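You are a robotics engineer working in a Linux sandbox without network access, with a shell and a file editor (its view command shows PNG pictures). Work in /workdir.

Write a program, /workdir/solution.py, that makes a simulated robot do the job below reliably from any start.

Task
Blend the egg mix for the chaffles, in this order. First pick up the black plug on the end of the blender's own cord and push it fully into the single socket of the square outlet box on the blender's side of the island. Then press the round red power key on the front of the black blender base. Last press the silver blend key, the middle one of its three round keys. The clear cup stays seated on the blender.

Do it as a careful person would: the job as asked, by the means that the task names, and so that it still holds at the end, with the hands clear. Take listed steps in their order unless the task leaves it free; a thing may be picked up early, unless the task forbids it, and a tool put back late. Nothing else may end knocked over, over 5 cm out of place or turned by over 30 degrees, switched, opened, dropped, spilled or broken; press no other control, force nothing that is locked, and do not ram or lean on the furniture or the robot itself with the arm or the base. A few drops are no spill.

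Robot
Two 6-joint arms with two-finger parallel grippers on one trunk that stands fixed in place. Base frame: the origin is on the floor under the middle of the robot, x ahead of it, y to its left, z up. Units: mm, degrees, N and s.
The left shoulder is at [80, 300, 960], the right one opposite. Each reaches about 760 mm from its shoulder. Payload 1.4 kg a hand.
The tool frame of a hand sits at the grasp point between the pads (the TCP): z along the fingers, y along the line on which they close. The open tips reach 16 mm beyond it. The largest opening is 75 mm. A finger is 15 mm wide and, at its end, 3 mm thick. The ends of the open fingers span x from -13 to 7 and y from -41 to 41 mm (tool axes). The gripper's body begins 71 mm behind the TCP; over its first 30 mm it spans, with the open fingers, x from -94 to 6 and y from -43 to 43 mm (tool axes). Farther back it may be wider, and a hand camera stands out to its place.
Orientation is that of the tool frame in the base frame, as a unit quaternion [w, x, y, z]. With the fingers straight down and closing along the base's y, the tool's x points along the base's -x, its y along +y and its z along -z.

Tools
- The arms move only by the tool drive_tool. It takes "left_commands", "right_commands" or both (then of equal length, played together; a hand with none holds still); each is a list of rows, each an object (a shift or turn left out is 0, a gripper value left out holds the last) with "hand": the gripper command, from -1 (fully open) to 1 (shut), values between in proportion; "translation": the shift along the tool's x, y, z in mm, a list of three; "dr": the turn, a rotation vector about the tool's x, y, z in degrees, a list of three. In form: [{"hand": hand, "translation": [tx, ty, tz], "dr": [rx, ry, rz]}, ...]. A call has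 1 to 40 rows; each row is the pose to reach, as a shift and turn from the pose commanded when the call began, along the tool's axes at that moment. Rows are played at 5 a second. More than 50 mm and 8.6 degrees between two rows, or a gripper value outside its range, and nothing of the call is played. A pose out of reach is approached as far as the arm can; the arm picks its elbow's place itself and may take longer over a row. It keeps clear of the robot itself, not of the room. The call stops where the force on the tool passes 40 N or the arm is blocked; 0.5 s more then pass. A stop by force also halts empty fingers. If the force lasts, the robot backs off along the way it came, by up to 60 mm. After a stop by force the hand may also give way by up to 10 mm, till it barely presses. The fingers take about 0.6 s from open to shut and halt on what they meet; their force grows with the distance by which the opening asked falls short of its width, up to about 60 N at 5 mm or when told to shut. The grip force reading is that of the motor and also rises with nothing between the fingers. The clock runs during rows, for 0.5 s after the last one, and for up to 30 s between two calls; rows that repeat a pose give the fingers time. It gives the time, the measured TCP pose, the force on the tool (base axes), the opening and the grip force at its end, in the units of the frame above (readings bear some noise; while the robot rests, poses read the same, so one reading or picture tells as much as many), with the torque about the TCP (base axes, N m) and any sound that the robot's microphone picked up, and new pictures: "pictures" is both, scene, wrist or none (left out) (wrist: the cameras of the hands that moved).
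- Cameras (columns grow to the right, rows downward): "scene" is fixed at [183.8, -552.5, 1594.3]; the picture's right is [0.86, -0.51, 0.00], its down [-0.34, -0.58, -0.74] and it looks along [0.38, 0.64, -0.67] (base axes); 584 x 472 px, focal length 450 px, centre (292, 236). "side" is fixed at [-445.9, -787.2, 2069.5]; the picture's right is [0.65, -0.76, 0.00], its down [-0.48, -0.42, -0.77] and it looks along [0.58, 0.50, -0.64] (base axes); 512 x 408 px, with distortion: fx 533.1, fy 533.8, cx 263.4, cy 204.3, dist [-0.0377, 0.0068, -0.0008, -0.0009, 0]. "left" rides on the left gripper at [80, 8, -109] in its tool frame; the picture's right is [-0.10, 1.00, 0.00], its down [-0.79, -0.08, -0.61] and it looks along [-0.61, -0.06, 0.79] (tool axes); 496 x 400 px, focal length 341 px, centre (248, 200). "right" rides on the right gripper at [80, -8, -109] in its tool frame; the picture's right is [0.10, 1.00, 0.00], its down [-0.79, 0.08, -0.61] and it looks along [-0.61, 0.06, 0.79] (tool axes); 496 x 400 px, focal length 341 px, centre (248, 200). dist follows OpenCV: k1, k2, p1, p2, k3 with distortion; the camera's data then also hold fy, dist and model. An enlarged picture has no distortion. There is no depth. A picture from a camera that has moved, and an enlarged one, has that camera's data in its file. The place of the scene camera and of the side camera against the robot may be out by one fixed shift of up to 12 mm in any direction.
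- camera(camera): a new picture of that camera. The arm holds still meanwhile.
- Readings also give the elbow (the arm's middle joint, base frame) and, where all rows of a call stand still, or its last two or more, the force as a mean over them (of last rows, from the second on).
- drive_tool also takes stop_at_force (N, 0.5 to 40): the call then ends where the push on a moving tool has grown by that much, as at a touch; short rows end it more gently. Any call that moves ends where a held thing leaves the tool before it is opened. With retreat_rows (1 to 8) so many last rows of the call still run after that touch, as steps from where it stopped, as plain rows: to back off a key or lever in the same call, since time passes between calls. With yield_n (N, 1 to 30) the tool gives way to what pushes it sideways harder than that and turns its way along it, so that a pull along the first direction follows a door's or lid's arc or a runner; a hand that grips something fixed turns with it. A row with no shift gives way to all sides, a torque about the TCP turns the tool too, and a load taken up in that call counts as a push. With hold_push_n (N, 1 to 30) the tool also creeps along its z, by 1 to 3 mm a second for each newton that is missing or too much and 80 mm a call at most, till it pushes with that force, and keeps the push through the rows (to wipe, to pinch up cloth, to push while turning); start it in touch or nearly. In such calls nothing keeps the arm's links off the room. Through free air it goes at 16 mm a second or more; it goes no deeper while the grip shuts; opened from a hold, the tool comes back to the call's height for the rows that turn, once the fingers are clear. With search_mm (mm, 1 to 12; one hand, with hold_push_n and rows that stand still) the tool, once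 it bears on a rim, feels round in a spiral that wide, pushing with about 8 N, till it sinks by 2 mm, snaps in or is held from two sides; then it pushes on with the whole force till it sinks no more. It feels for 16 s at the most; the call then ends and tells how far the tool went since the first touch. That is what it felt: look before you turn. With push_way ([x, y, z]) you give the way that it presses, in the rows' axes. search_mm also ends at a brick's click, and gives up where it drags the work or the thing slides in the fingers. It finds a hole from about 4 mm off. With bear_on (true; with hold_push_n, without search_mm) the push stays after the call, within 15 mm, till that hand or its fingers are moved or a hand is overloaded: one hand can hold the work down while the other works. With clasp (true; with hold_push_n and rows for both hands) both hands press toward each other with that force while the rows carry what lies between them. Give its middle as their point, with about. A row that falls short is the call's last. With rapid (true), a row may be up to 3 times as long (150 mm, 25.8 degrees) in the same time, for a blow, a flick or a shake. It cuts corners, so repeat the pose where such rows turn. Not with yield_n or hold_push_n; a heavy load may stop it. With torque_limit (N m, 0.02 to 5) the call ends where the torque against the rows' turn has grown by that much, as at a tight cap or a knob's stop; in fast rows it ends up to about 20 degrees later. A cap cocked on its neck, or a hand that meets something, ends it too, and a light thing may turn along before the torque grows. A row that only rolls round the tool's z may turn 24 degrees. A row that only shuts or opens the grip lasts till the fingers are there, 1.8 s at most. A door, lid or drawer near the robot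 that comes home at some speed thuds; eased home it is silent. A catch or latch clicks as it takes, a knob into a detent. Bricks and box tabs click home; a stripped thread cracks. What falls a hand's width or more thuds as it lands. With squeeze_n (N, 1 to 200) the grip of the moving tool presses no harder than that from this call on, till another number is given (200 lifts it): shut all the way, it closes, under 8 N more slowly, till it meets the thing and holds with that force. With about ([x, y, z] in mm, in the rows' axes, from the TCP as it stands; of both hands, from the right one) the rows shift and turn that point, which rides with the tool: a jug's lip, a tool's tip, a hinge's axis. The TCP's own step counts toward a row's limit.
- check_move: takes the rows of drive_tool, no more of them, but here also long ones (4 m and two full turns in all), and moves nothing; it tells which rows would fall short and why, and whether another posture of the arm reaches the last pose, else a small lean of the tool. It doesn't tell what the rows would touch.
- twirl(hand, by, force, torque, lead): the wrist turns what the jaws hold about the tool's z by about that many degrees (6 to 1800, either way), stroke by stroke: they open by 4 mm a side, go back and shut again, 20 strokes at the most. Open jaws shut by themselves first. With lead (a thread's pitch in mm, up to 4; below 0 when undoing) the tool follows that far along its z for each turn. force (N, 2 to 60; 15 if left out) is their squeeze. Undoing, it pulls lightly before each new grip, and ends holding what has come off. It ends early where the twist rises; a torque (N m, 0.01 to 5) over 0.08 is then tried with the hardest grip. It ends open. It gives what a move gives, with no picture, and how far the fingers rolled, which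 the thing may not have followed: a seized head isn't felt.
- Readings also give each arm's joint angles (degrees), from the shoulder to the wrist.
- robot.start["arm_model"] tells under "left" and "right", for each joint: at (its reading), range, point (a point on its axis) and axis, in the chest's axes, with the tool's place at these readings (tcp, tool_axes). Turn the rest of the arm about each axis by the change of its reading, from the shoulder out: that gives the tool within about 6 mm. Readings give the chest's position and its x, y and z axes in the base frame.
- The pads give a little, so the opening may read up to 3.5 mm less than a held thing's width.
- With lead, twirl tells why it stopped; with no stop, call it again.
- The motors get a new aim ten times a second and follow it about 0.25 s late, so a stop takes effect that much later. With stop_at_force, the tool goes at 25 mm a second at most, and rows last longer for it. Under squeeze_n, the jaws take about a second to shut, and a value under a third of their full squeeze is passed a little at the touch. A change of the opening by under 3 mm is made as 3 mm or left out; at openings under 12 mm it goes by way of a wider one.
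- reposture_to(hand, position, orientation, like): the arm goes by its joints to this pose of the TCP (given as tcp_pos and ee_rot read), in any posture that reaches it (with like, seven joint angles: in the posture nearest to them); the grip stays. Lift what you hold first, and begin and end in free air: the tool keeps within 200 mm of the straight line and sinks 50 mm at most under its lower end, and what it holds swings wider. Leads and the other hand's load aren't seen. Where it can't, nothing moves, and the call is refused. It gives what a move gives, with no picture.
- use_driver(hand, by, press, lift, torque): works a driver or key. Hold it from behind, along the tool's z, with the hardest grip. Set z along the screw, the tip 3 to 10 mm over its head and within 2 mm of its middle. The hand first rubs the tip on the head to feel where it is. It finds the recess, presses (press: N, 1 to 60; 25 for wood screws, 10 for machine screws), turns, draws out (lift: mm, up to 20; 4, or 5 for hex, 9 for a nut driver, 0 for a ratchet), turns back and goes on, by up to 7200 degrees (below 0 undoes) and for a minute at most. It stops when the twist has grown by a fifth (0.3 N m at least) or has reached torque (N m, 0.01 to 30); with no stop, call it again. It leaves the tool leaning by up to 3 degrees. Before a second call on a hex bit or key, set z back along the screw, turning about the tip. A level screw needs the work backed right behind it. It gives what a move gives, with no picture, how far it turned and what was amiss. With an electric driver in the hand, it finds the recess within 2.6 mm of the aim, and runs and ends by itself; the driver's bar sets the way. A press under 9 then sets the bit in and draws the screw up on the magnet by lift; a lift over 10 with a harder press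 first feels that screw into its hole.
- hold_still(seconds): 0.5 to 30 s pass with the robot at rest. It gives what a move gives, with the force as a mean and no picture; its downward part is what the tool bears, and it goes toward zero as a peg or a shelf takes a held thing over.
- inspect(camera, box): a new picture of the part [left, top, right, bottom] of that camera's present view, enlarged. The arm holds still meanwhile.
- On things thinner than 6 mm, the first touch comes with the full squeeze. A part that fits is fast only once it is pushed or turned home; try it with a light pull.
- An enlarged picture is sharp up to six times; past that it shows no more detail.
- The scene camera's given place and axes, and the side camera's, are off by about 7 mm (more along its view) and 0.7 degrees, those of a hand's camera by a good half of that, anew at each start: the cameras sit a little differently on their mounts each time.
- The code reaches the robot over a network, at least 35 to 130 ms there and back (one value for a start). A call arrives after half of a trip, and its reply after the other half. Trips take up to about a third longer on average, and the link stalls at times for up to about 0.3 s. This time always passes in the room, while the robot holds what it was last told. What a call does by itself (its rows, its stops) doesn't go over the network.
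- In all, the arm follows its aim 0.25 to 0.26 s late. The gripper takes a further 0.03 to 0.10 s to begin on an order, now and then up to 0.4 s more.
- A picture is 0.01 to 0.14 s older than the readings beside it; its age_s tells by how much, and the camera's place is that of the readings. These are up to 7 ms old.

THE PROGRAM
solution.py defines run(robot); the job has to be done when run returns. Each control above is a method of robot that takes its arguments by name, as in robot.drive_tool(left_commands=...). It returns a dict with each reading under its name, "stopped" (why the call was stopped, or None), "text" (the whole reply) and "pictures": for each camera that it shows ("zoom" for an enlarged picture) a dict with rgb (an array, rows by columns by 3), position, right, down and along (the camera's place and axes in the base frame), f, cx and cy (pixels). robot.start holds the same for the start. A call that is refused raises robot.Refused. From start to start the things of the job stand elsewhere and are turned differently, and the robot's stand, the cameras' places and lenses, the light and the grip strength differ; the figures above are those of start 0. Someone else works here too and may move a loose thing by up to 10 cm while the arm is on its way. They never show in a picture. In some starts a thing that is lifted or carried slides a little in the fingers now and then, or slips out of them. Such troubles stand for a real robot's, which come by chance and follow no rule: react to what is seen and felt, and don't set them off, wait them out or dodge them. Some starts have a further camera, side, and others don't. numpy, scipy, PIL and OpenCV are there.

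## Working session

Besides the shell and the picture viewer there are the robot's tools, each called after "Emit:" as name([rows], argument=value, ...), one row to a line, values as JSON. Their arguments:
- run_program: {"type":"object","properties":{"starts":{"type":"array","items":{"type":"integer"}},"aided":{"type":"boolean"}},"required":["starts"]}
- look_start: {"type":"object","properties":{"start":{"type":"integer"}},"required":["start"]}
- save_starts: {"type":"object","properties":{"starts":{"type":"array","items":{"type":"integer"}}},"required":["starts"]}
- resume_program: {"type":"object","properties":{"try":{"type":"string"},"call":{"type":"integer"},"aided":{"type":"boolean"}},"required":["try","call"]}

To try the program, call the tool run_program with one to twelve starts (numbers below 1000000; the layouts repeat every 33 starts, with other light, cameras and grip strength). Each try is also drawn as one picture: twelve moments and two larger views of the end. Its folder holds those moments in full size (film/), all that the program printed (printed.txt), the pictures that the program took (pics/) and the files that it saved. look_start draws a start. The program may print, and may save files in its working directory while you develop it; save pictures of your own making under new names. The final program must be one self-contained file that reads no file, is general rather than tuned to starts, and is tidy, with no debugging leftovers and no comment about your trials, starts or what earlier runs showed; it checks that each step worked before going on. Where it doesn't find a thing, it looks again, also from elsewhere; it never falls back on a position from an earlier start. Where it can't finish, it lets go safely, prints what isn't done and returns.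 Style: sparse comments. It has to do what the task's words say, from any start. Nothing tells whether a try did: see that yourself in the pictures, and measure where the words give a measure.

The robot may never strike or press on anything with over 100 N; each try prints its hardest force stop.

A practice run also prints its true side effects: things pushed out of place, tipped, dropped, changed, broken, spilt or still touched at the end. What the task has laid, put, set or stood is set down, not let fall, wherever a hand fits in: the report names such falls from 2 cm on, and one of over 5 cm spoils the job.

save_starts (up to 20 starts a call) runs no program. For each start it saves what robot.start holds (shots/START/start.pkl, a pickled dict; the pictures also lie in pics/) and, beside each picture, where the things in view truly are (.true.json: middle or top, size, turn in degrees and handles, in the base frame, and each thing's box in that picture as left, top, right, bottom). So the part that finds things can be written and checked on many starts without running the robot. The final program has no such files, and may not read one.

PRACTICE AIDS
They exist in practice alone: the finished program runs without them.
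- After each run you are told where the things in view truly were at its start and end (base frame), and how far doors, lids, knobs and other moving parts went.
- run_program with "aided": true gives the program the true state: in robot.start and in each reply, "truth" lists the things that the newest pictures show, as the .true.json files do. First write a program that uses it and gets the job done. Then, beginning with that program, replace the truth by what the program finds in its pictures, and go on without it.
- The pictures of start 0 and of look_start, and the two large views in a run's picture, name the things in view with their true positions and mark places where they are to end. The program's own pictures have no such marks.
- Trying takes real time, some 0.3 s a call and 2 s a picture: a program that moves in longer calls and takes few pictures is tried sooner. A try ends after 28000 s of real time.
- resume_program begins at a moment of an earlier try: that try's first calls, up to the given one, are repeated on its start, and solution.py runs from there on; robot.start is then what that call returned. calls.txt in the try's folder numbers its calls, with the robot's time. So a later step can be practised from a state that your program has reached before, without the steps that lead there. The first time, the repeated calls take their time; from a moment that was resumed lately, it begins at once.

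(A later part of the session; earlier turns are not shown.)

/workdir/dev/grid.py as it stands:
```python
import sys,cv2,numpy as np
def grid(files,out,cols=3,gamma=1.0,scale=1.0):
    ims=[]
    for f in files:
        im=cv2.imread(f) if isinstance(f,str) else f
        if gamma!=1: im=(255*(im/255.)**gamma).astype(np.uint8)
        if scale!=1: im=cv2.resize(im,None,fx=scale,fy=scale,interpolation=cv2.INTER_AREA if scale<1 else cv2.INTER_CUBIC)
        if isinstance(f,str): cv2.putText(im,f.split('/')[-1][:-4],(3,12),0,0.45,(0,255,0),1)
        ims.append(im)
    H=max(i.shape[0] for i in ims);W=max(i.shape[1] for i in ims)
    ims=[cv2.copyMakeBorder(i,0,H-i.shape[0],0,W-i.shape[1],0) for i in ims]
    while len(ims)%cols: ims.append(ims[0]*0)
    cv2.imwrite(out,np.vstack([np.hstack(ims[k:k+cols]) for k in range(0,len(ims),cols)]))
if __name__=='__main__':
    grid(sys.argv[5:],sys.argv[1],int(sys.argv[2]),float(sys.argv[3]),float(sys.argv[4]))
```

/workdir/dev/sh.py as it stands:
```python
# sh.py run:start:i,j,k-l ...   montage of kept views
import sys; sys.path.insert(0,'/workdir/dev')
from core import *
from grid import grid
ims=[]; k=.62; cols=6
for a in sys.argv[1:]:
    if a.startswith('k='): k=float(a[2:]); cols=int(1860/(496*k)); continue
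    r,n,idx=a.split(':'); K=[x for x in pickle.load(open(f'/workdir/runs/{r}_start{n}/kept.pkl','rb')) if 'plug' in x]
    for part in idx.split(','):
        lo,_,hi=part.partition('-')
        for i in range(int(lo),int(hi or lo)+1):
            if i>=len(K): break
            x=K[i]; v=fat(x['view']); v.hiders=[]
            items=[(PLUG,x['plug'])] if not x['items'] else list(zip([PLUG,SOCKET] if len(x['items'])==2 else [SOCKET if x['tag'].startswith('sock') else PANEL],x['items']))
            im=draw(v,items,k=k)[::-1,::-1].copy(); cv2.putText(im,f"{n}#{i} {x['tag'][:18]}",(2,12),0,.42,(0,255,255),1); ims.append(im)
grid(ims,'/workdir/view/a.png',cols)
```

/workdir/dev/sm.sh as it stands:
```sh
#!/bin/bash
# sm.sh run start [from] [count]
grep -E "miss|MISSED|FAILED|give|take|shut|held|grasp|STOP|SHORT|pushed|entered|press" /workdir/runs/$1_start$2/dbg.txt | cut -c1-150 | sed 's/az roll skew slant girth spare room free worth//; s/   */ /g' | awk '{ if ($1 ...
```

View /workdir/runs/033_start81/film.png

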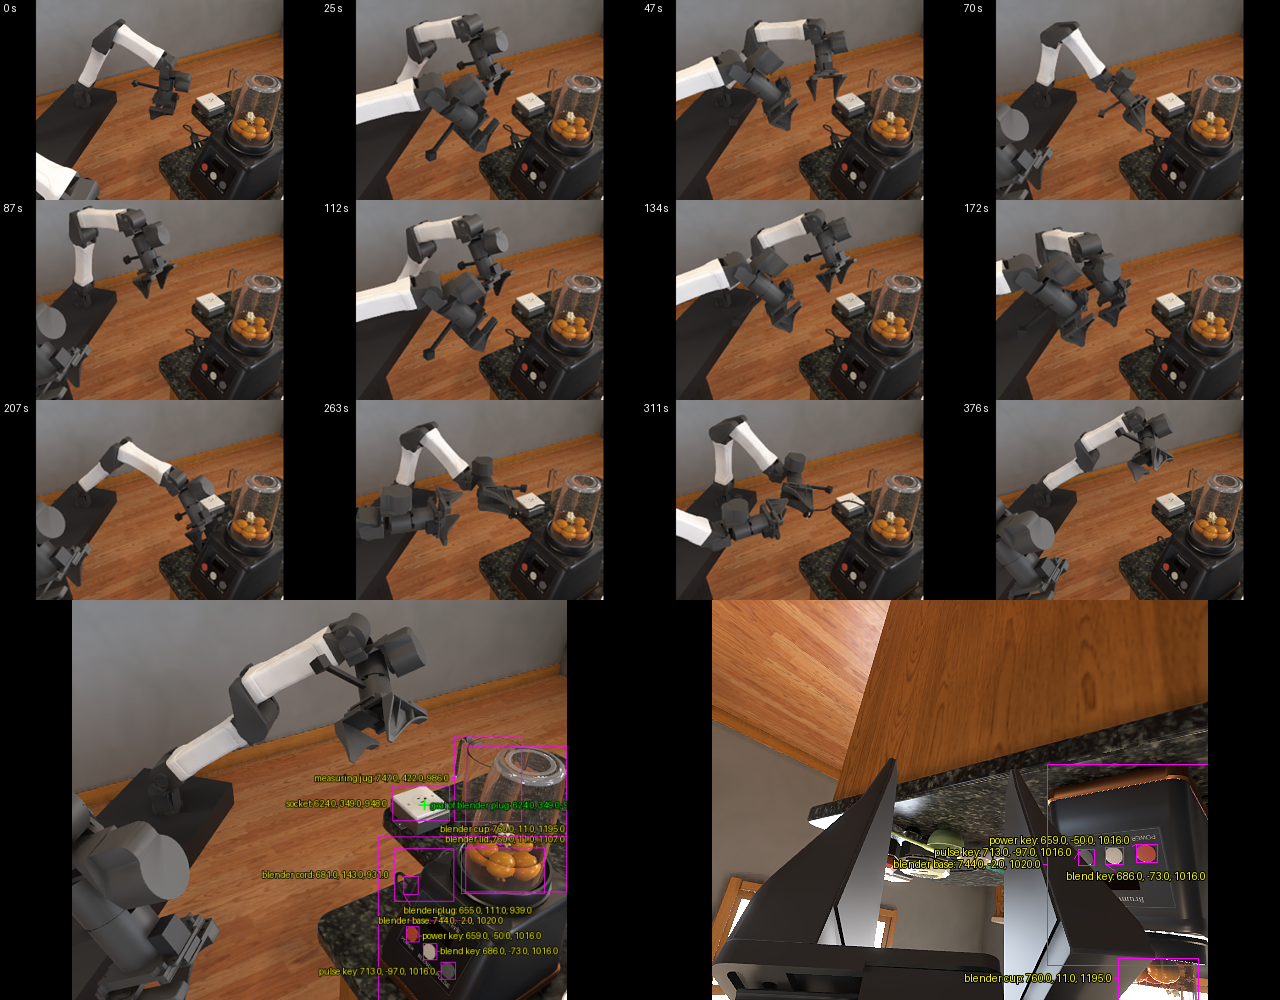

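```bash
cd /workdir/dev; python sh.py k=.62 033:81:0-9,22-29; grep -n "" ../runs/033_start81/dbg.txt | cut -c1-200 | sed -n 76,130p
```

```text
76:202s #24 see left 0.72 0.62 off [ 13.   -2.4   3.7   4.7 -10.6  -0.8] at [638.  111.9 930.5] yaw -130 tilt 75 | true [638. 117. 926.] 60.0 92 ERR [ 0.  -5.1  4.5] RAW [ 0.9 -5.4  9.9] [-37.  49.   
77:   miss [-8.9  8.2 22.4]
78:SHORT left [ 12.2   2.5 -24.9   1.6  -0.9   1.3] [ 14.1  42.7  64.7  25.3  72.4 -16.6] [-35.  50.   3.] [49. 49.] {}
79:SHORT left [  6.4   5.7 -32.2   2.3   0.9   1.4] [ 14.2  43.   65.1  22.9  72.7 -16.6] [-34.  49.   4.] [50. 50.] {}
80:207s #25 see left 0.79 0.62 off [ 15.5  -1.9  -0.6 -10.8   6.9   2.2] at [653.6 110.2 929.6] yaw -128 tilt 76 | true [654. 115. 925.] 64.0 86 ERR [-0.4 -4.8  4.6] RAW [ 0.4 -5.1  9.1] [-36.  51.   
81:   miss [ 1.2  6.3 10.6]
82:211s #26 see left 0.84 0.73 off [3.7 2.  1.1 0.5 0.5 1.3] at [657.2 111.9 930.9] yaw -126 tilt 76 | true [656. 114. 926.] 64.0 79 ERR [ 1.2 -2.1  4.9] RAW [ 1.8 -2.3  8.8] [-37.  50.   2.]
83:   miss [4.7 3.2 1.7]
84:SHORT left [-10.6   6.1 -18.8   1.8   3.7   0.2] [ 13.9  48.3  56.2  26.9  72.9 -16.9] [-37.  47.   1.] [41. 41. 41.] {}
85:214s  shut 29.8  | true [658. 110. 930.] 59.0 65
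86:SHORT left [-4.7 -1.4 29.8 -1.7 -1.1 -1.4] [ 14.1  53.1  40.3  43.4  75.6 -17.3] [-37.  47.   1.] [38. 35. 31. 26. 21. 21.] {}
87:  give L [-65.  90.  90.] R [60. 90. 90.] cord [ 0.1  1.  -0. ] hook [-0. -0. -1.] pad -14.01 5
88:230s #27 see right 0.41 0.39 off [17.4 -6.8 21.   4.5 -5.8 -1.1] at [ 544.9   73.4 1091.3] yaw 38 tilt 85 | true [ 542.   81. 1056.] 41.0 94 ERR [ 2.9 -7.6 35.3] RAW [ 4.3 -7.7 21.4] [61. 88. 95.]
89:230s #28 see right 0.55 0.53 off [-20.8  -0.   46.   11.   -8.6 -20. ] at [ 511.    78.7 1118.3] yaw 43 tilt 77 | true [ 542.   81. 1056.] 41.0 94 ERR [-31.   -2.3  62.3] RAW [-26.9  -2.7  51.5] [6
90:MISSED the plug went out of sight
91:  give L [-60.  92.  80.] R [40. 80. 90.] cord [-0.   1.  -0.1] hook [-0.1 -0.1 -1. ] pad -14.33 7
92:248s #29 see right 0.79 0.64 off [ 32.4  -3.1 -19.3  -5.3  -2.    0.3] at [ 610.3   91.6 1078.6] yaw -118 tilt 102 | true [ 592.   94. 1086.] 42.0 99 ERR [18.3 -2.4 -7.4] RAW [ 14.8  -2.1 -23.5] [4
93:   miss [-59.5  -6.7  90.2]
94:252s #30 see right 0.79 0.65 off [ 3.9 -1.9  0.1  3.7  3.1 22. ] at [ 608.7   88.7 1079.8] yaw -117 tilt 97 | true [ 592.   94. 1086.] 42.0 99 ERR [16.7 -5.3 -6.2] RAW [ 14.9  -5.1 -15. ] [40. 75. 
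95:MISSED the plug is held out of reach
96:  give L [-60.  92.  80.] R [40. 80. 90.] cord [-0.   1.  -0.1] hook [-0.1 -0.1 -1. ] pad -14.33 7
97:264s #31 see right 0.79 0.65 off [ 35.1  -0.9 -20.4  -4.1  -0.3   6.1] at [ 612.4   93.7 1079.9] yaw -120 tilt 101 | true [ 593.   96. 1087.] 44.0 99 ERR [19.4 -2.3 -7.1] RAW [ 16.1  -2.  -23.1] [4
98:   miss [-59.6  -5.2  93.2]
99:267s #32 see right 0.76 0.65 off [-0.9 -2.7  1.1  0.9  6.7  7.4] at [ 609.4   90.7 1081.6] yaw -134 tilt 99 | true [ 593.   96. 1087.] 44.0 99 ERR [16.4 -5.3 -5.4] RAW [ 14.2  -5.1 -13.5] [47. 75. 
100:   miss [-4.4 -9.  36.1]
101:269s #33 see right 0.80 0.63 off [1.9 0.2 1.4 1.6 0.3 3.5] at [ 610.4   90.7 1083.4] yaw -135 tilt 97 | true [ 593.   96. 1087.] 44.0 99 ERR [17.4 -5.3 -3.6] RAW [ 16.4  -5.2 -10. ] [56. 71. 97.]
102:MISSED the plug is held out of reach
103:  give L [-71.  85.  76.] R [ 90.  90. 105.] cord [ 0.  1. -0.] hook [-0.3 -0.  -1. ] pad -12.0 6
104:284s #34 see right 0.70 0.56 off [ -3.2  21.4  -4.1 -16.8   3.8 -23.2] at [ 496.   133.  1052.8] yaw -157 tilt 107 | true [ 508.  116. 1050.] 13.0 93 ERR [-12.   17.    2.8] RAW [-14.4  17.2  -5.7
105:284s #35 see right 0.64 0.44 off [-14.9  -0.7  -0.3 -14.7   1.9 -49.2] at [ 489.6  107.3 1057.5] yaw -179 tilt 103 | true [ 508.  116. 1050.] 13.0 93 ERR [-18.4  -8.7   7.5] RAW [-20.4  -8.5  -0.7
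106:MISSED the plug is held out of reach
107:  give L [-71.  85.  76.] R [ 90.  90. 105.] cord [ 0.  1. -0.] hook [-0.3 -0.  -1. ] pad -12.0 5
108:304s #36 see right 0.73 0.60 off [ -3.7  19.4  -3.3  -5.    0.5 -25.9] at [ 496.1  130.4 1059.4] yaw 173 tilt 95 | true [ 509.  116. 1053.] 14.0 94 ERR [-12.9  14.4   6.4] RAW [-14.5  14.5  -2.3] 
109:304s #37 see right 0.67 0.56 off [-32.2   1.5   4.    1.6   0.7  -0.5] at [ 461.5  114.  1068.4] yaw 174 tilt 89 | true [ 509.  116. 1053.] 14.0 94 ERR [-47.5  -2.   15.4] RAW [-48.2  -1.9   9.8] 
110:   miss [-30.4  -6.4  83.1]
111:308s #38 see right 0.68 0.32 off [-23.7   5.7   2.9  -1.5  -4.1 -17. ] at [ 476.1  133.6 1062.6] yaw 158 tilt 94 | true [ 509.  116. 1053.] 14.0 94 ERR [-32.9  17.6   9.6] RAW [-33.6  17.6   2.9] 
112:308s #39 see right 0.52 0.30 off [  4.8 -16.2  -0.9 -10.5   2.9 -49.9] at [ 508.4  104.3 1056.3] yaw 161 tilt 104 | true [ 509.  116. 1053.] 14.0 94 ERR [ -0.6 -11.7   3.3] RAW [ -2.  -11.5  -6.6]
113:   miss [27.  -7.8 32.7]
114:312s #40 see right 0.59 0.21 off [-13.    4.8  -1.    2.   -3.9   6.7] at [ 461.8  139.5 1062.6] yaw 143 tilt 90 | true [ 509.  116. 1053.] 14.0 94 ERR [-47.2  23.5   9.6] RAW [-47.4  23.5   1.9] 
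115:312s #41 see right 0.54 0.38 off [  8.  -21.3  -5.9  14.9  13.3 -21.3] at [ 487.   108.3 1056.2] yaw 127 tilt 96 | true [ 509.  116. 1053.] 14.0 94 ERR [-22.   -7.7   3.2] RAW [-23.   -7.6  -7.1] 
116:MISSED the plug went out of sight
117:  give L [-56.  90.  90.] R [30. 90. 90.] cord [-0.3  1.  -0. ] hook [-0. -0. -1.] pad -12.9 7
118:331s #42 see right 0.68 0.49 off [ 37.7   1.6 -19.3  -2.9  -6.5   6.5] at [ 605.9   92.3 1082.1] yaw -22 tilt 95 | true [ 585.   94. 1089.] 49.0 93 ERR [20.9 -1.7 -6.9] RAW [ 18.5  -1.4 -23.2] [30
119:331s #43 see right 0.71 0.51 off [ 37.8   1.3 -19.1  -3.   -7.4   5.5] at [ 606.3   92.1 1082.2] yaw -19 tilt 95 | true [ 585.   94. 1089.] 49.0 93 ERR [21.3 -1.9 -6.8] RAW [ 18.9  -1.7 -23.1] [30
120:   miss [-54.2 -17.6 100.3]
121:335s #44 see right 0.73 0.59 off [-2.  -1.6 -1.  -2.2  8.1 -2.7] at [ 604.4   90.9 1081.3] yaw -111 tilt 94 | true [ 585.   94. 1089.] 49.0 93 ERR [19.4 -3.1 -7.7] RAW [ 19.4  -3.1 -15.9] [36. 89.
122:335s #45 see right 0.72 0.58 off [-0.4 -1.3 -0.6 -2.9  9.2 -2. ] at [ 605.9   91.1 1081.6] yaw -118 tilt 94 | true [ 585.   94. 1089.] 49.0 93 ERR [20.9 -2.9 -7.4] RAW [ 20.9  -2.9 -15.7] [36. 89.
123:   miss [-1.   0.5 33.6]
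124:338s #46 see right 0.75 0.62 off [-1.2  1.3  0.1 -0.8  1.8  2. ] at [ 602.7   92.  1081.4] yaw -121 tilt 94 | true [ 585.   94. 1089.] 49.0 93 ERR [17.7 -2.  -7.6] RAW [ 17.   -1.9 -14.4] [35. 83.
125:338s #47 see right 0.77 0.67 off [-1.3  1.   0.1 -0.6  1.7  2.3] at [ 602.6   91.7 1081.4] yaw -121 tilt 94 | true [ 585.   94. 1089.] 49.0 93 ERR [17.6 -2.3 -7.6] RAW [ 16.8  -2.2 -14.4] [35. 83.
126:   miss [ 0.4 -4.5 15.7]
127:340s #48 see right 0.71 0.57 off [-0.2 -3.7  0.3  1.5 -2.4 -1.2] at [ 602.9   88.4 1081.8] yaw -105 tilt 93 | true [ 585.   94. 1089.] 49.0 93 ERR [17.9 -5.6 -7.2] RAW [ 17.5  -5.5 -12.9] [36. 80.
128:340s #49 see right 0.73 0.53 off [-2.3 -4.6  0.1  4.  -5.9 11.1] at [ 598.    86.2 1081.7] yaw -28 tilt 93 | true [ 585.   94. 1089.] 49.0 93 ERR [13.  -7.8 -7.3] RAW [ 12.6  -7.7 -12.5] [36. 80. 
129:   miss [-3.  -2.4 -3.1]
130:345s #50 see right 0.77 0.66 off [ 0.9  0.1  0.3 -1.5  3.2  1. ] at [ 603.5   88.4 1082. ] yaw -127 tilt 94 | true [ 585.   94. 1089.] 50.0 93 ERR [18.5 -5.6 -7. ] RAW [ 18.4  -5.6 -12.6] [35. 83.
```

View /workdir/view/a.png

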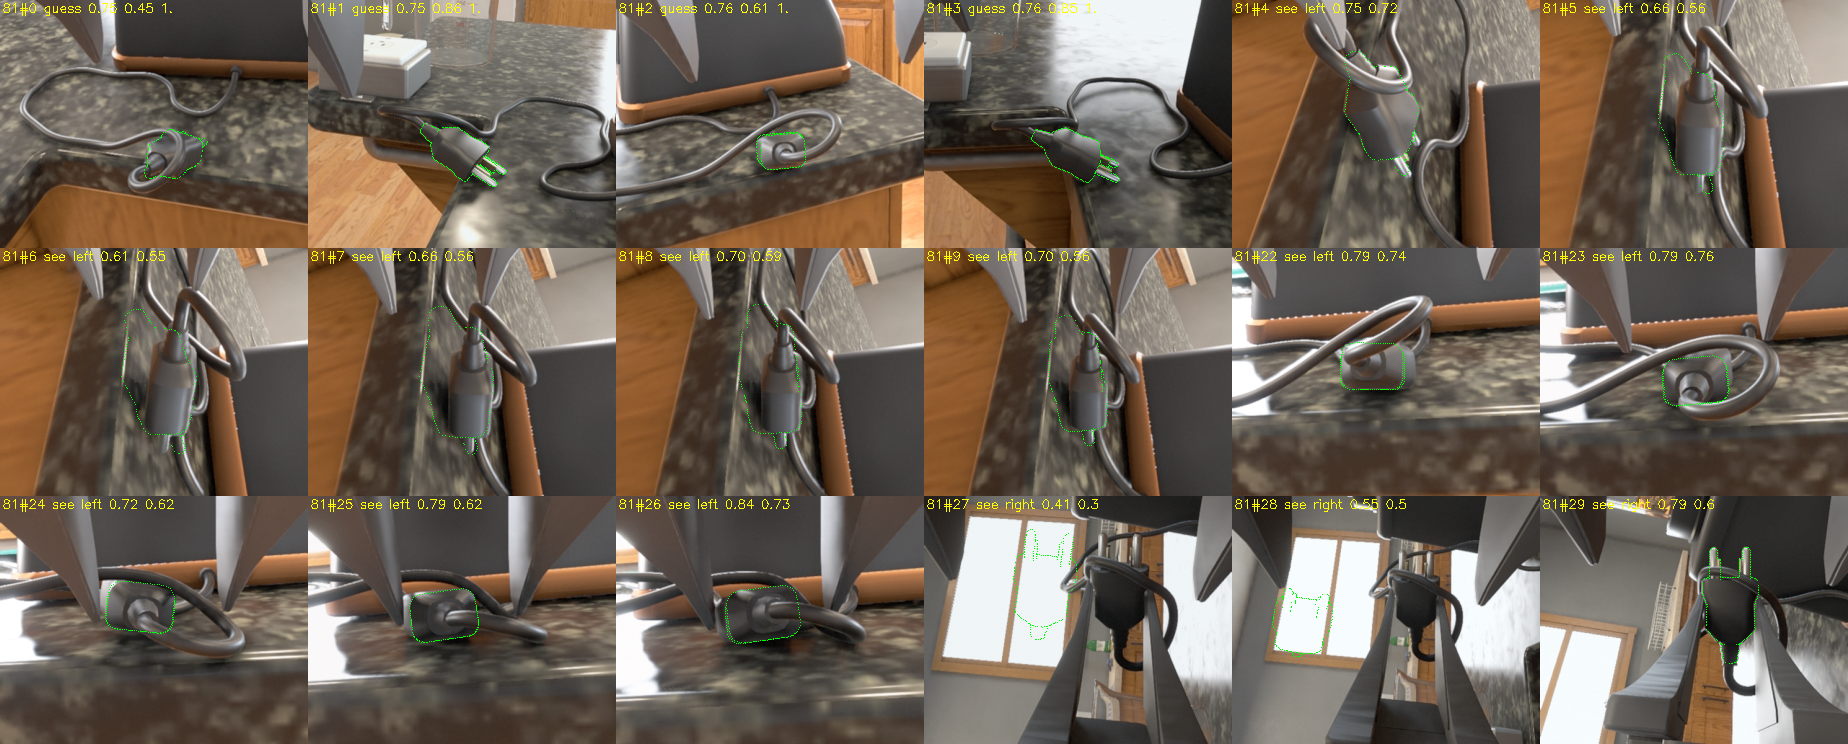

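```bash
cd /workdir; for s in 114 116 127 117; do echo == $s; dev/sm.sh 033 $s | cut -c1-150 | grep -v press; done
```

```text
== 114
 grasp az -34 tilt 58 roll -105 at 59 skew 0 slant 23 girth 9 spare 31 room 8 free 12 sight 0.7 worth -10 twist -195
 grasp az -34 tilt 58 roll -105 at 59 skew 0 slant 21 girth 9 spare 31 room 12 free 12 sight 0.7 worth -10 twist -195
[-17.322.9 25.6] 
 grasp az -34 tilt 58 roll -105 at 59 skew 0 slant 22 girth 9 spare 31 room 11 free 12 sight 0.7 worth -10 twist -197
[-1.9-3.8 36.7] [1.8 -1.4 13.8][-0.40.1 -0.1] 
47s shut 4.1 | true [600. 138. 929.] 34.0 69
 held [ 1.3 -0.3 60.8] 23.92 [ 0.3 -0.9 -0.2] twist -188.15
 give L [ -71. 73. -150.] R [90. 90. 45.] cord [ 0. 1. -0.] hook [-0.7 0. 0.7] pad -12.0 1
 held [ 0.3 -0.3 60.9] 22.52 [ 0.2 -1. -0.1] twist -175.04
MISSED the plug is held out of reach
 give L [ -77. 73. -161.] R [ 70. 100. 60.] cord [-0. 1. -0.1] hook [-0.5 0. 0.9] pad -14.01 2
 held [ 0.1 -0.1 60.4] 22.64 [ 0.2 -1. -0.1] twist -165.59
MISSED the plug is held out of reach
 give L [ -74. 73. -142.] R [90. 90. 45.] cord [ 0. 1. -0.] hook [-0.7 0. 0.7] pad -12.0 3
 held [-0. -0.4 60.6] 22.62 [ 0.2 -1. -0.1] twist -188.92
[-59.6-25. 55.8] [-0.51.9 31.5] [0.7 2. 13.7][0.2 0.9 -2.3]
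108s shut 22.2 | true [ 506. 108. 1067.] 1.0 88
 held [ -0.3 -0.4 -10.6] -179.4 [1. 0. 0.] twist -185.63
 take L [-61. 90. -89.] R [60. 90. 90.] cord [0.5 0.9 0. ] hook [-0. -0. 1.] [-207. -95. 160.] 30
 held [ -0.4 -0.4 -10.5] -179.29 [1. 0. 0.] twist -167.2
[-25.34.4 61.9] [-1.1-1.6 38.9] [0.3 -2. 13.4][-0.3-1.1 -1.1] 
127s shut 29.2 | true [ 547. 72. 1078.] 0.0 89
 held [-0.1 0.1 18.8] 63.97 [-1. -0. 0.] twist -172.99
 held [-0. 1.4 18.8] 64.65 [-1. -0. 0.] twist -93.0
MISSED the plug cannot be lined up with the socket
SHORT left [ -5.6 1.8 -21.3 0.2 3.5 -0.4] [ 3.8 30.9 71.9 29. 123.9 30.7] [39. 54. -1.] [48. 48. 48. 49. 50. 50. 51. 51.] {}
SHORT left [ -8.7 3.8 -22.2 0.2 4.5 -0.2] [ 3.8 30.6 71.5 30.3 121.9 30.9] [38. 52. -2.] [48. 48. 49. 50. 51. 51. 51. 51.] {}
SHORT left [ -7.8 1.3 -22.8 -0.3 4.2 -0.5] [ 3.2 31.8 67.9 35.3 120.8 31.3] [38. 49. -1.] [44. 44. 45. 45. 46. 46. 47. 47.] {}
SHORT left [ -8.7 -0.1 -23.3 -0. 4.6 -0.5] [ 2.1 32.5 65.9 37.2 117. 30.7] [36. 47. -2.] [41. 41. 42. 43. 44. 44. 44. 44.] {}
SHORT left [ -4.7 4.2 -21.3 -0.1 3.5 -0.3] [ 1.5 36.2 56.9 48. 113.1 31.7] [34. 41. -3.] [32. 32. 33. 34. 34. 35. 35. 35.] {}
SHORT left [24.1 6.5 58.4 0.7 -4.6 -0.1] [-4.4 56.3 16.8 79.6 98.5 29.5] [ 21. 33. -16.] [-100. -100. -100. -100.] {}
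 held [-0.1 2.3 18.8] 60.17 [-1. 0. 0.] twist -91.83
MISSED the plug cannot be lined up with the socket
SHORT left [ 4.5 -5.7 -30.3 -0.5 7.6 -1.9] [ 4.8 60.5 23.5 61.5 53.4 89.1] [ -66. 45. -139.] [-100. -100. -100. 5. 14. 19. 22. 25. 
SHORT left [-66.7 57.6 11.7 12.9 -12.4 -16.5] [-9.2 27.6 49.7 86. 50.7 14.5] [-57. 37. -52.] [ 28. 25. 28. 23. 17. 12. 7. 3. -
MISSED the plug cannot be handed over
SHORT left [ -0.4 -31.2 -3.9 -3.6 1.1 -3.1] [ 14.6 28.9 41.7 76.6 89.8 -11.2] [-24. 33. 4.] [13. 15. 15. 14. 12. 7. 7.] {}
SHORT left [ 6. 33.9 6. 3.8 -1.8 3.1] [ -1.8 37. 42.8 75.9 51.9 -56.2] [-54. 42. 8.] [13. 17. 18. 18. 16. 10. 6. 6.] {}
MISSED the plug cannot be gripped where it lies
SHORT left [-10. -29.5 0. -4. 1.6 -3.4] [ 14.4 29.8 41.6 76.7 88.2 -10.8] [-28. 32. -0.] [10. 12. 12. 12. 10. 7. 7.] {}
== 116
 grasp az -10 tilt 62 roll -90 at 59 skew 0 slant 27 girth 9 spare 27 room 20 free 14 sight 0.7 worth -9 twist -174
 grasp az -10 tilt 62 roll -90 at 59 skew 0 slant 25 girth 9 spare 28 room 14 free 14 sight 0.7 worth -10 twist -176
[-30.741.3 49. ]
 grasp az -10 tilt 62 roll -90 at 59 skew 0 slant 27 girth 9 spare 28 room 13 free 14 sight 0.7 worth -9 twist -178
[-6.40.7 50. ][4.20.2 1.4] [1.5 0.2 -4.5][2. -2.5 -0.1]
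71s shut 3.8 | true [640. 163. 928.] 53.0 69
 held [ 1.9 -0.6 62.9] 23.12 [ 0.2 -0.9 -0.2] twist -174.18
 give L [ -80. 74. -163.] R [ 60. 100. 60.] cord [ 0.1 1. -0.1] hook [-0.5 0.1 0.9] pad -14.01 1
 held [ 2.6 0. 63.3] 22.19 [ 0.1 -1. -0.1] twist -159.88
[-37.9-15.1 64.2] [-2.81.7 33.5] [2.8 1.5 12.2][1.2 -0.8 -1.8]
96s shut 22.1 | true [ 543. 80. 1060.] -10.0 95
 held [ -0.1 2.6 -12.7] -154.6 [ 1. -0. -0.] twist -156.48
 take L [-47. 90. -90.] R [50. 90. 90.] cord [ 0.3 1. -0. ] hook [0. 0. 1.] [-214. -95. 160.] 30
 held [ -0.1 2.6 -12.6] -154.55 [ 1. 0. -0.] twist -149.82
[-38.85.5 64.6] [-5.0.5 34.9] [2.3 -1.2 14.4][-0.3-0.5 0.2] 
115s shut 29.3 | true [ 537. 82. 1060.] -47.0 91
 held [-0.2 1.5 19.1] 58.87 [-1. 0. 0.] twist -150.05
 held [ 0. 1.3 19. ] 58.84 [-1. -0. 0.] twist -91.13
MISSED the plug cannot be lined up with the socket
SHORT left [-11.1 3.5 -32.4 -0.5 5.7 -0.1] [ 4.7 36.7 68.2 27.1 131.3 28.7] [47. 55. 6.] [43. 43. 43. 43. 43. 43. 44. 44. 45. 45. 46. 44. 
157s entered rel [ 4.2 4.7 17.6] yaw -0.9 lean [-0.8 -2.5] | true [ 3.5 4.9 19.5] 135.0 1
SHORT left [ 5.8 2.8 22.7 0.8 -4.1 0.9] [ 5.3 35.4 69.1 29.4 132.6 30.1] [46. 63. 0.] [37. 37. 38. 38. 39. 40. 40. 40.] {}
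SHORT left [ 7.8 2.4 24.6 1.2 -4.7 0.7] [ 5.3 35.9 67.9 30.7 132.9 30.8] [46. 63. -0.] [36. 36. 37. 38. 39. 39. 39. 39.] {}
SHORT left [ 7.4 1.7 24.7 0.9 -4.5 0.7] [ 4.7 37.4 64.7 32.9 132. 31.3] [46. 62. -0.] [37. 37. 38. 39. 40. 40. 40. 40.] {}
SHORT left [ 8.1 1.5 26.1 0.9 -4.8 0.6] [ 4.3 39.7 59.8 37.6 130.4 31.1] [46. 60. 0.] [39. 39. 40. 41. 41. 42. 42. 42.] {}
SHORT left [ 8.2 1. 27.5 0.9 -5. 0.7] [ 4.3 41.5 56. 41.2 130.5 31.8] [47. 59. 1.] [37. 37. 37. 38. 39. 39. 39. 39.] {}
SHORT left [ 8.5 1.9 26.7 0.8 -5. 0.7] [ 4. 40.8 56.4 41.3 128.4 30.7] [45. 58. 1.] [37. 37. 38. 39. 39. 40. 40. 40.] {}
187s entered rel [ 0.6 2. 13.5] yaw 0.3 lean [-0.2 -1.9] | true [ 1.4 2.8 13.5] 135.0 5
STOP left stopped in row 14 (left hand): the arm was blocked; the commanded pose is now the measured one
pushed 29 nan
STOP left stopped in row 12 (left hand): the arm was blocked; the commanded pose is now the measured one
pushed 33 nan
STOP left stopped in row 13 (left hand): the arm was blocked; the commanded pose is now the measured one
pushed 37 snap nan
== 127
 grasp az -6 tilt 38 roll 30 at 18 skew 22 slant -52 girth 20 spare 18 room 1 free 20 sight 0.4 worth -40 twist 80
 grasp az -10 tilt 38 roll 15 at 19 skew 28 slant -53 girth 20 spare 22 room 3 free 21 sight 0.4 worth -58 twist 80
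[19.4 -0.3 100.1]
 grasp az -10 tilt 38 roll 15 at 19 skew 28 slant -54 girth 20 spare 22 room 3 free 21 sight 0.4 worth -52 twist 79
[0.5 -1.4 34.7][-2.80. 12.4] [1.7 -0.8 -1.8]
48s shut 19.0 | true [570. 7. 930.] -129.0 94
 give L [-58. 83. 73.] R [70. 80. 15.] cord [ 0.3 0.9 -0.2] hook [ 0.9 -0.4 -0.3] pad -12.0 3
[-47.112. 59.5] [2.2 0.6 37.2][-1.1-0.1 12.3] [-0.91.5 0.6] 
68s shut 22.3 | true [ 558. 48. 1077.] 157.0 103
 held [ 0.2 0. -11.1] -177.81 [-1. -0. 0.] twist -48.23
 take L [ -67. 63. -126.] R [ 70. 80. -45.] cord [ 0.4 0.9 -0.2] hook [ 0.7 -0.1 0.7] [-209. -95. 158.] 30
 held [ 0.2 -1. -9.5] -178.39 [-1. -0. 0.] twist -115.64
[-35.83. 64.8] [1.2 -4.8 33.[1.7 -2.7 11.4][-3.3-0.2 1.6] [-0.70.6 0.1] 
96s shut 30.4 | true [ 559. 44. 1071.] 169.0 100
 held [-0.9 -1.8 18.3] 59.61 [-1. 0.3 -0. ] twist -122.11
 held [-0.5 -3.2 18.1] 57.1 [-1. 0.1 -0. ] twist -100.99
MISSED the plug cannot be lined up with the socket
 held [-1. -2.3 18. ] 64.54 [-1. 0.3 -0. ] twist -87.99
MISSED the plug cannot be lined up with the socket
 give L [ -76. 77. -136.] R [ 70. 80. -30.] cord [ 0.5 0.7 -0.5] hook [ 0.8 -0.2 0.5] pad -14.01 6
 held [-0.7 -1.8 18.2] 58.92 [-1. 0.3 -0. ] twist -111.17
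[-47.5-0.9 60. ][-2.5-0. 35. ][3.1 2.4 12.2][1.7 2.4 -1.9]
156s shut 22.3 | true [ 567. 46. 1056.] 169.0 118
 held [ -0.1 -3. -12.7] -156.42 [-1. 0. -0.] twist -100.26
 take L [ -85. 79. -153.] R [ 80. 70. -30.] cord [ 0.3 0.7 -0.6] hook [ 0.9 -0. 0.4] [-206. -97. 150.] 30
 held [ 0.2 -0.6 -13.7] -153.92 [-1. 0. -0.] twist -113.75
MISSED the plug is held out of reach
 take L [ -77. 68. -130.] R [ 80. 90. -45.] cord [ 0.5 0.8 -0.3] hook [ 0.7 -0.1 0.7] [-208. -92. 156.] 30
 held [ 0.3 -0.2 -14. ] -153.59 [-1. 0. -0.] twist -125.28
[-31.60.3 57.9] [-2.94. 40.7] [-1.9-0.2 12.1] [-2.83.7 0.3] [-2.4-2. -0.2] 
181s shut 29.8 | true [ 567. 56. 1061.] 167.0 108
 held [-0.3 -0.3 16.8] 57.46 [-1. 0.1 -0. ] twist -126.89
216s entered rel [0.6 2.3 6.6] yaw -0.1 lean [ 0.3 -0.2] | true [0. 0. 8.5] 135.0 0
STOP left stopped in row 14 (left hand): the arm was blocked; the commanded pose is now the measured one
pushed 29 snap nan
== 117
 grasp az -6 tilt 38 roll 0 at 18 skew 10 slant -56 girth 20 spare 21 room 6 free 21 sight 0.4 worth -15 twist 140
 grasp az -6 tilt 38 roll 0 at 18 skew 12 slant -58 girth 20 spare 20 room 5 free 21 sight 0.4 worth -16 twist 143
[11.2.7 96.5] 
 grasp az -6 tilt 38 roll 0 at 18 skew 13 slant -48 girth 20 spare 20 room 8 free 19 sight 0.3 worth -21 twist 141
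[6. 0.7 33.7][-4.2-1.8 15.1] [-1.0.3 -2.6] 
47s shut 19.2 | true [541. -26. 929.] 177.0 94
 give L [-73. 58. 26.] R [60. 80. 60.] cord [ 0.1 0.9 -0.4] hook [ 0.4 -0.4 -0.9] pad -14.01 4
MISSED the plug went out of sight
 give L [-73. 58. 26.] R [60. 80. 60.] cord [ 0.1 0.9 -0.4] hook [ 0.4 -0.4 -0.9] pad -14.01 4
MISSED the plug is held out of reach
 give L [-73. 92. 95.] R [80. 80. 0.] cord [ 0.2 1. -0.2] hook [ 1. -0.2 -0. ] pad -12.0 4
[-27.9-4.8 57.6] [-4.9-2. 35.9] [0.4 -2.5 13.7][-3.6-0.5 -2.3] [0.4 -1. -1.8]
107s shut 22.2 | true [ 515. -1. 1072.] -178.0 93
 held [ -0.1 -2.1 -10.7] -179.85 [-1. 0. 0.] twist -50.38
 take L [-63. 77. -98.] R [60. 90. 15.] cord [ 0.5 0.9 -0. ] hook [ 0.8 -0.5 -0.3] [-178. -50. 188.] 20
 held [ -0.1 -2.6 -10. ] 179.89 [-1. 0. 0.] twist -62.7
[-40.1-2. 74.5] [3.9 5.6 34.5][-0.10.4 15.7] [0.3 1.7 -0.2]
128s shut 18.9 | true [ 575. 11. 1105.] 151.0 89
 held [ 2.1 0.6 19.8] 61.63 [-0. 1. 0.] twist -60.24
154s entered rel [ 0.8 0. 10.8] yaw -0.5 lean [-0.8 -0.2] | true [ 0. 0. 11.5] 135.0 1
STOP left stopped in row 15 (left hand): the arm was blocked; the commanded pose is now the measured one
pushed 29 snap -0.01
```

```bash
cd /workdir/dev; grep -n "" ../runs/033_start116/dbg.txt | cut -c1-175 | sed -n '/115s/,/187s/p' | grep -v SHORT | head -60; python sh.py k=.62 033:116:34-51
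```

```text
59:115s  shut 29.3  | true [ 537.   82. 1060.] -47.0 91
60:122s #21 see left 0.90 0.80 off [-2.  -0.2 -0.2 -0.3  0.7 -1.1] at [ 543.8   80.9 1068.4] yaw 134 tilt 91 | true [ 537.   82. 1060.] -47.0 91 ERR [ 6.8 -1.1  8.4] RAW [ 6.8
61:   held [-0.2  1.5 19.1] 58.87 [-1.  0.  0.] twist -150.05
62:130s #22 sock left 0.34 [13.4 -0.5 -2.1 -0.3  2.2 -0.5] 
63:132s #23 sock left 0.32 [-3.  21.6 -1.6  1.1  1.1  0.3] 
64:134s #24 see left 0.85 0.73 off [-1.   0.1  0.6 -0.4 -0.3 -0.4] at [ 624.2  347.  1034.2] yaw -46 tilt 1 | true [ 622.  344. 1023.] 134.0 2 ERR [ 2.2  3.  11.2] RAW [ 2.   
65:   held [ 0.   1.3 19. ] 58.84 [-1. -0.  0.] twist -91.13
66:MISSED the plug cannot be lined up with the socket
67:140s #25 sock left 0.53 [ 0.2  6.1  9.7 -3.7  5.   0.2] 
68:140s #26 both 0.81 rel [ 3.8 -9.1 30. ] yaw 0.3 lean [-1.  -4.3] | true [ 4.2 -4.2 29.5] 135.0 2
69:143s #27 sock left 0.48 [ 0.2  0.6  0.6  3.7 -1.6 -0.4] 
70:143s #28 both 0.80 rel [-2.5  1.7 45.7] yaw 2.4 lean [-3.   1.5] | true [-0.7  4.9 45.5] 135.0 5
71:146s #29 sock left 0.50 [-2.3 -1.7 -1.6 -2.8  2.1 -2.5] 
72:146s #30 both 0.83 rel [ 0.9  3.  29. ] yaw 0.4 lean [ 0.2 -4. ] | true [ 2.8  4.2 27.5] 133.0 2
73:149s #31 both 0.83 rel [ 1.4  1.3 22.9] yaw -2.8 lean [1.1 6.2] | true [ 2.1  2.1 23.5] 132.0 6
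74:153s #32 both 0.84 rel [ 0.6  0.2 22.3] yaw -0.9 lean [-0.2 -0.8] | true [ 1.4  1.4 21.5] 134.0 1
76:157s  entered rel [ 4.2  4.7 17.6] yaw -0.9 lean [-0.8 -2.5] | true [ 3.5  4.9 19.5] 135.0 1
77:158s #33 sock left 0.47 [-0.6 -0.6 -1.8 -1.2  2.  -0.7] 
78:158s #34 both 0.88 rel [-0.9  2.9 20.8] yaw -1.1 lean [-0.2 -2.6] | true [-0.   4.2 19.5] 134.0 2
79:162s #35 both 0.87 rel [-3.9 -1.7 18.9] yaw -1.3 lean [2.9 6.1] | true [-2.8 -1.4 19.5] 135.0 7
80:164s #36 both 0.89 rel [-0.7 -1.9 18.5] yaw 0.6 lean [0.4 1.5] | true [ 0.  -2.8 19.5] 137.0 1
82:167s #37 both 0.89 rel [-2.5 -3.1 18.8] yaw -0.7 lean [0.5 0.7] | true [-2.1 -4.9 19.5] 136.0 1
84:171s #38 both 0.90 rel [-2.6 -4.6 20.7] yaw 0.1 lean [ 0.5 -1.4] | true [-2.1 -3.5 20.5] 136.0 1
86:174s #39 sock left 0.40 [-0.  -0.6 -1.3 -1.2  3.3 -1. ] 
87:174s #40 both 0.88 rel [-2.  -1.1 23.1] yaw 1.4 lean [-1.2 -3.3] | true [-0.7  0.7 21.5] 136.0 1
89:177s #41 sock left 0.43 [-1.1 -1.2 -0.1  0.1  0.3  1.8] 
90:177s #42 both 0.88 rel [-1.5  1.3 21.2] yaw -0.8 lean [-0.7 -1.6] | true [ 0.7  2.1 19.5] 136.0 4
92:180s #43 sock left 0.40 [-1.6 -0.2  0.7 -0.6  0.4 -3.5] 
93:180s #44 both 0.89 rel [-0.1  2.7 20.5] yaw 3.1 lean [ 0.1 -1.3] | true [ 1.4  2.8 19.5] 136.0 5
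95:183s #45 sock left 0.42 [ 0.5  0.4 -0.  -0.2  0.2 -0.2] 
96:183s #46 both 0.86 rel [ 0.3 -0.5 22.5] yaw 0.2 lean [ 0.  -0.7] | true [ 2.1  0.7 21.5] 134.0 6
97:187s  entered rel [ 0.6  2.  13.5] yaw 0.3 lean [-0.2 -1.9] | true [ 1.4  2.8 13.5] 135.0 5
```

View /workdir/view/a.png

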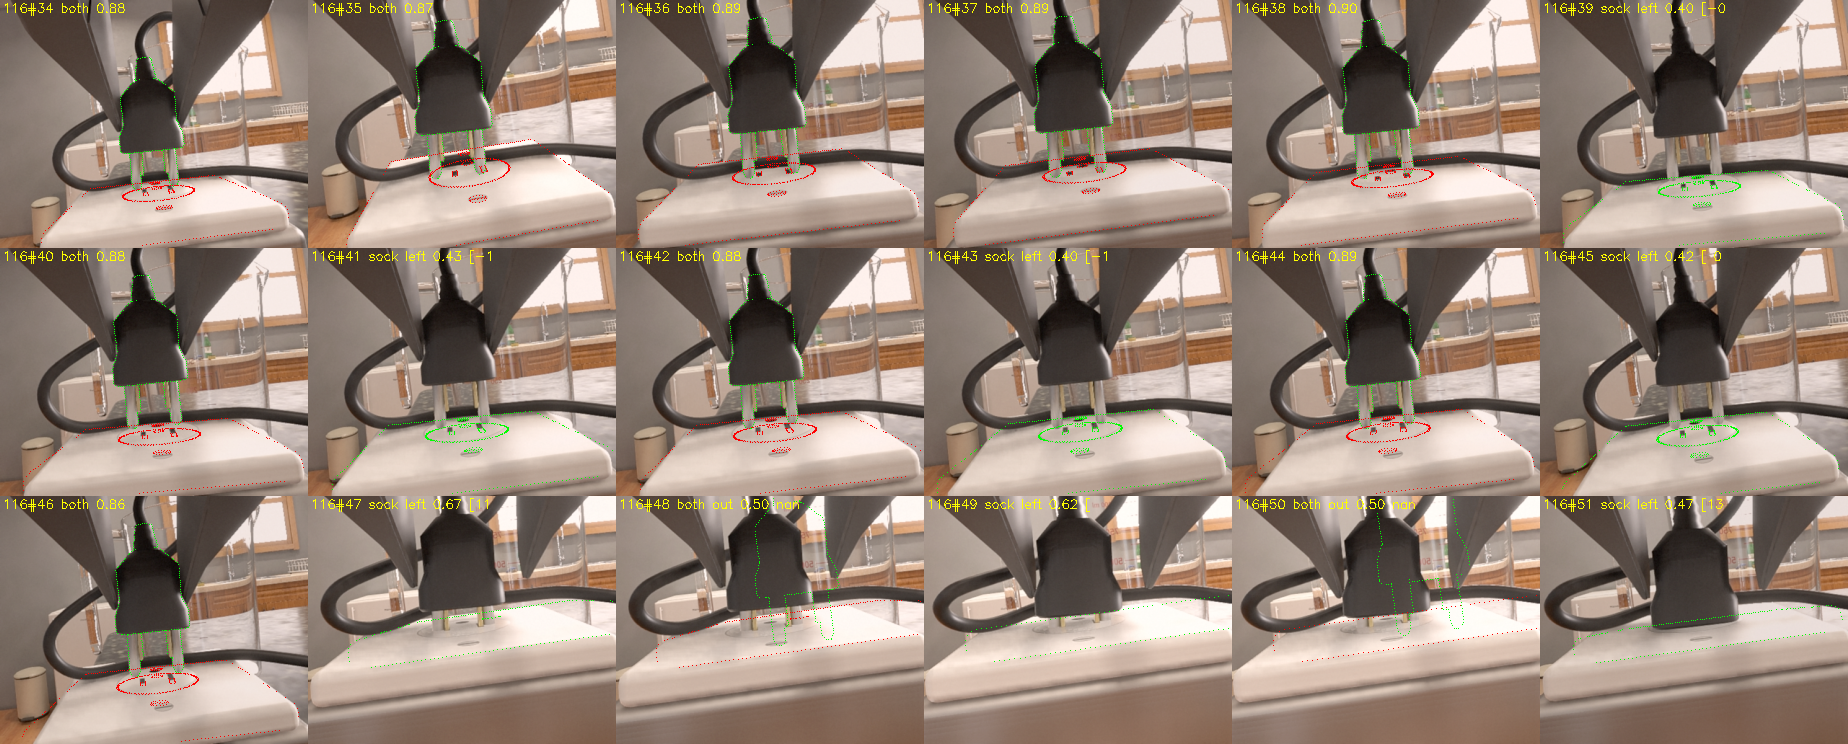

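```bash
cd /workdir/dev; grep -n "" ../runs/033_start114/dbg.txt | cut -c1-150 | sed -n '/127s/,/cannot be handed/p' | grep -v SHORT | head -50; grep -n "" ../runs/033_start127/dbg.txt | cut -c1-150 | sed -n '/96s  shut/,/give L/p' | head -40
```

```text
61:127s  shut 29.2  | true [ 547.   72. 1078.] 0.0 89
62:135s #22 see left 0.84 0.74 off [-1.7  0.3 -0.4 -0.6  0.5 -6. ] at [ 532.    73.4 1073.9] yaw -144 tilt 88 | true [ 547.   72. 1078.] 2.0 89 ERR [-
63:   held [-0.1  0.1 18.8] 63.97 [-1. -0.  0.] twist -172.99
64:143s #23 sock left 0.74 [-4.5  4.7 -3.2  0.   0.3 -0. ] 
65:143s #24 both 0.86 rel [ 6.7 -3.1 40.9] yaw -0.3 lean [-0.3  1. ] | true [ 7.1 -2.8 40.5] 135.0 4
66:146s #25 both 0.90 rel [-0.4 -1.1 45.9] yaw 1.1 lean [-1.6 -1.1] | true [ 0.  -1.4 45.5] 136.0 6
67:148s #26 sock left 0.46 [ -5.7 -13.1   1.9  -0.7   0.8   0.3] 
68:150s #27 sock left 0.44 [-4.  -7.7  1.4 -0.2  0.5  1. ] 
69:153s #28 see left 0.89 0.72 off [-0.4 -0.3 -0.3  0.   0.  -0.1] at [ 628.7  348.3 1031.7] yaw -45 tilt 0 | true [ 626.  351. 1030.] 135.0 5 ERR [ 2
70:   held [-0.   1.4 18.8] 64.65 [-1. -0.  0.] twist -93.0
71:MISSED the plug cannot be lined up with the socket
72:159s #29 sock left 0.42 [-1.8 -2.4  2.1 -0.3 -0.4  0.3] 
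73:159s #30 both 0.88 rel [ 0.6  5.1 40.7] yaw 0.5 lean [ 0.  -0.6] | true [ 0.7  2.1 40.5] 135.0 6
74:163s #31 sock left 0.41 [ 1.2  1.4 -1.6  0.5  0.4  0.1] 
75:163s #32 both 0.88 rel [-1.4 -3.7 47.9] yaw -0.1 lean [-2.  -1.4] | true [-0.7 -4.9 47.5] 135.0 6
76:166s #33 both 0.88 rel [ 1.3 -1.6 34.7] yaw -0.6 lean [-0.5 -7.7] | true [ 0.7  2.1 30.5] 136.0 6
77:169s #34 both 0.82 rel [-3.9 19.1 24.6] yaw 5.8 lean [ 0.6 -5.1] | true [-0.   2.8 20.5] 136.0 2
79:172s #35 both 0.77 rel [ 2.5  7.2 24. ] yaw 1.0 lean [-0.1 -3.1] | true [  4.2 -11.3  22.5] 131.0 6
81:176s #36 both 0.84 rel [ 2.1  3.7 25.2] yaw -0.1 lean [-0.7 -4.3] | true [  6.4 -16.3  23.5] 130.0 7
83:179s #37 both 0.85 rel [-1.3  0.  24.7] yaw 2.7 lean [ 0.8 -4.3] | true [  2.1 -17.7  23.5] 130.0 10
85:181s #38 both 0.89 rel [ 1.   4.1 24.2] yaw 1.0 lean [ 0.3 -9.1] | true [  2.1 -16.3  23.5] 129.0 12
87:184s #39 both 0.89 rel [ -2.2 -18.8  20.9] yaw 3.9 lean [ 3.2 -8.2] | true [  1.4 -26.9  22.5] 128.0 18
88:187s #40 sock left 0.38 [ 3.   3.4 -7.  -4.2  1.9 -2.6] 
89:189s #41 sock left 0.48 [ 9.   3.5 -7.3 -6.5  3.2 -1.7] 
90:189s #42 both 0.89 rel [ -7.6 -21.9  28.4] yaw 4.4 lean [ 5.  -8.3] | true [ -3.5 -17.7  23.5] 126.0 25
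92:196s #43 see left 0.89 0.79 off [-1.3 -0.8 -1.2 -0.8  0.8  1. ] at [ 596.3  337.  1031.2] yaw -44 tilt 4 | true [ 593.  340. 1025.] 125.0 30 ERR [ 
93:   held [-0.1  2.3 18.8] 60.17 [-1.  0.  0.] twist -91.83
94:MISSED the plug cannot be lined up with the socket
97:MISSED the plug cannot be handed over
49:96s  shut 30.4  | true [ 559.   44. 1071.] 169.0 100
50:104s #19 see left 0.89 0.81 off [ 0.6 -0.7 -2.2  7.  13.9 -4.8] at [ 563.    46.2 1069. ] yaw -14 tilt 99 | true [ 559.   44. 1072.] 169.0 100 ERR 
51:   held [-0.9 -1.8 18.3] 59.61 [-1.   0.3 -0. ] twist -122.11
52:112s #20 sock left 0.28 [-20.9  -7.9  19.5   1.7  -1.2  -0.1] 
53:114s #21 sock left 0.27 [-15.7  18.   12.3   4.2  -4.2  -1.4] 
54:116s #22 see left 0.81 0.71 off [ 1.2  1.   0.9  1.3 -2.2 -8.2] at [ 662.4  310.6 1041.9] yaw -54 tilt 3 | true [ 657.  307. 1044.] 136.0 2 ERR [ 5
55:   held [-0.5 -3.2 18.1] 57.1 [-1.   0.1 -0. ] twist -100.99
56:MISSED the plug cannot be lined up with the socket
57:123s #23 sock left 0.56 [-0.9  7.6 -0.6  0.6  0.8 -0.4] 
58:123s #24 both 0.81 rel [ 7.3 -3.3 40.6] yaw 5.9 lean [-1.8  1.7] | true [ 6.4 -6.4 41.5] 144.0 3
59:126s #25 sock left 0.24 [11.1  9.1 -4.6 -1.5 -3.8  2. ] 
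60:128s #26 sock left 0.32 [-7.8 14.2  8.6  3.4 -4.3 -0.1] 
61:130s #27 see left 0.79 0.65 off [-3.3 -1.4  0.6 -2.6  5.1  4.8] at [ 660.9  307.8 1031. ] yaw -41 tilt 5 | true [ 656.  311. 1033.] 138.0 1 ERR [ 4
62:   held [-1.  -2.3 18. ] 64.54 [-1.   0.3 -0. ] twist -87.99
63:MISSED the plug cannot be lined up with the socket
64:  give L [ -76.   77. -136.] R [ 70.  80. -30.] cord [ 0.5  0.7 -0.5] hook [ 0.8 -0.2  0.5] pad -14.01 6
```

```bash
cd /workdir/dev; python sh.py k=.62 033:114:23-35,39 033:127:20,21,23,25
```

```text
(no output)
```

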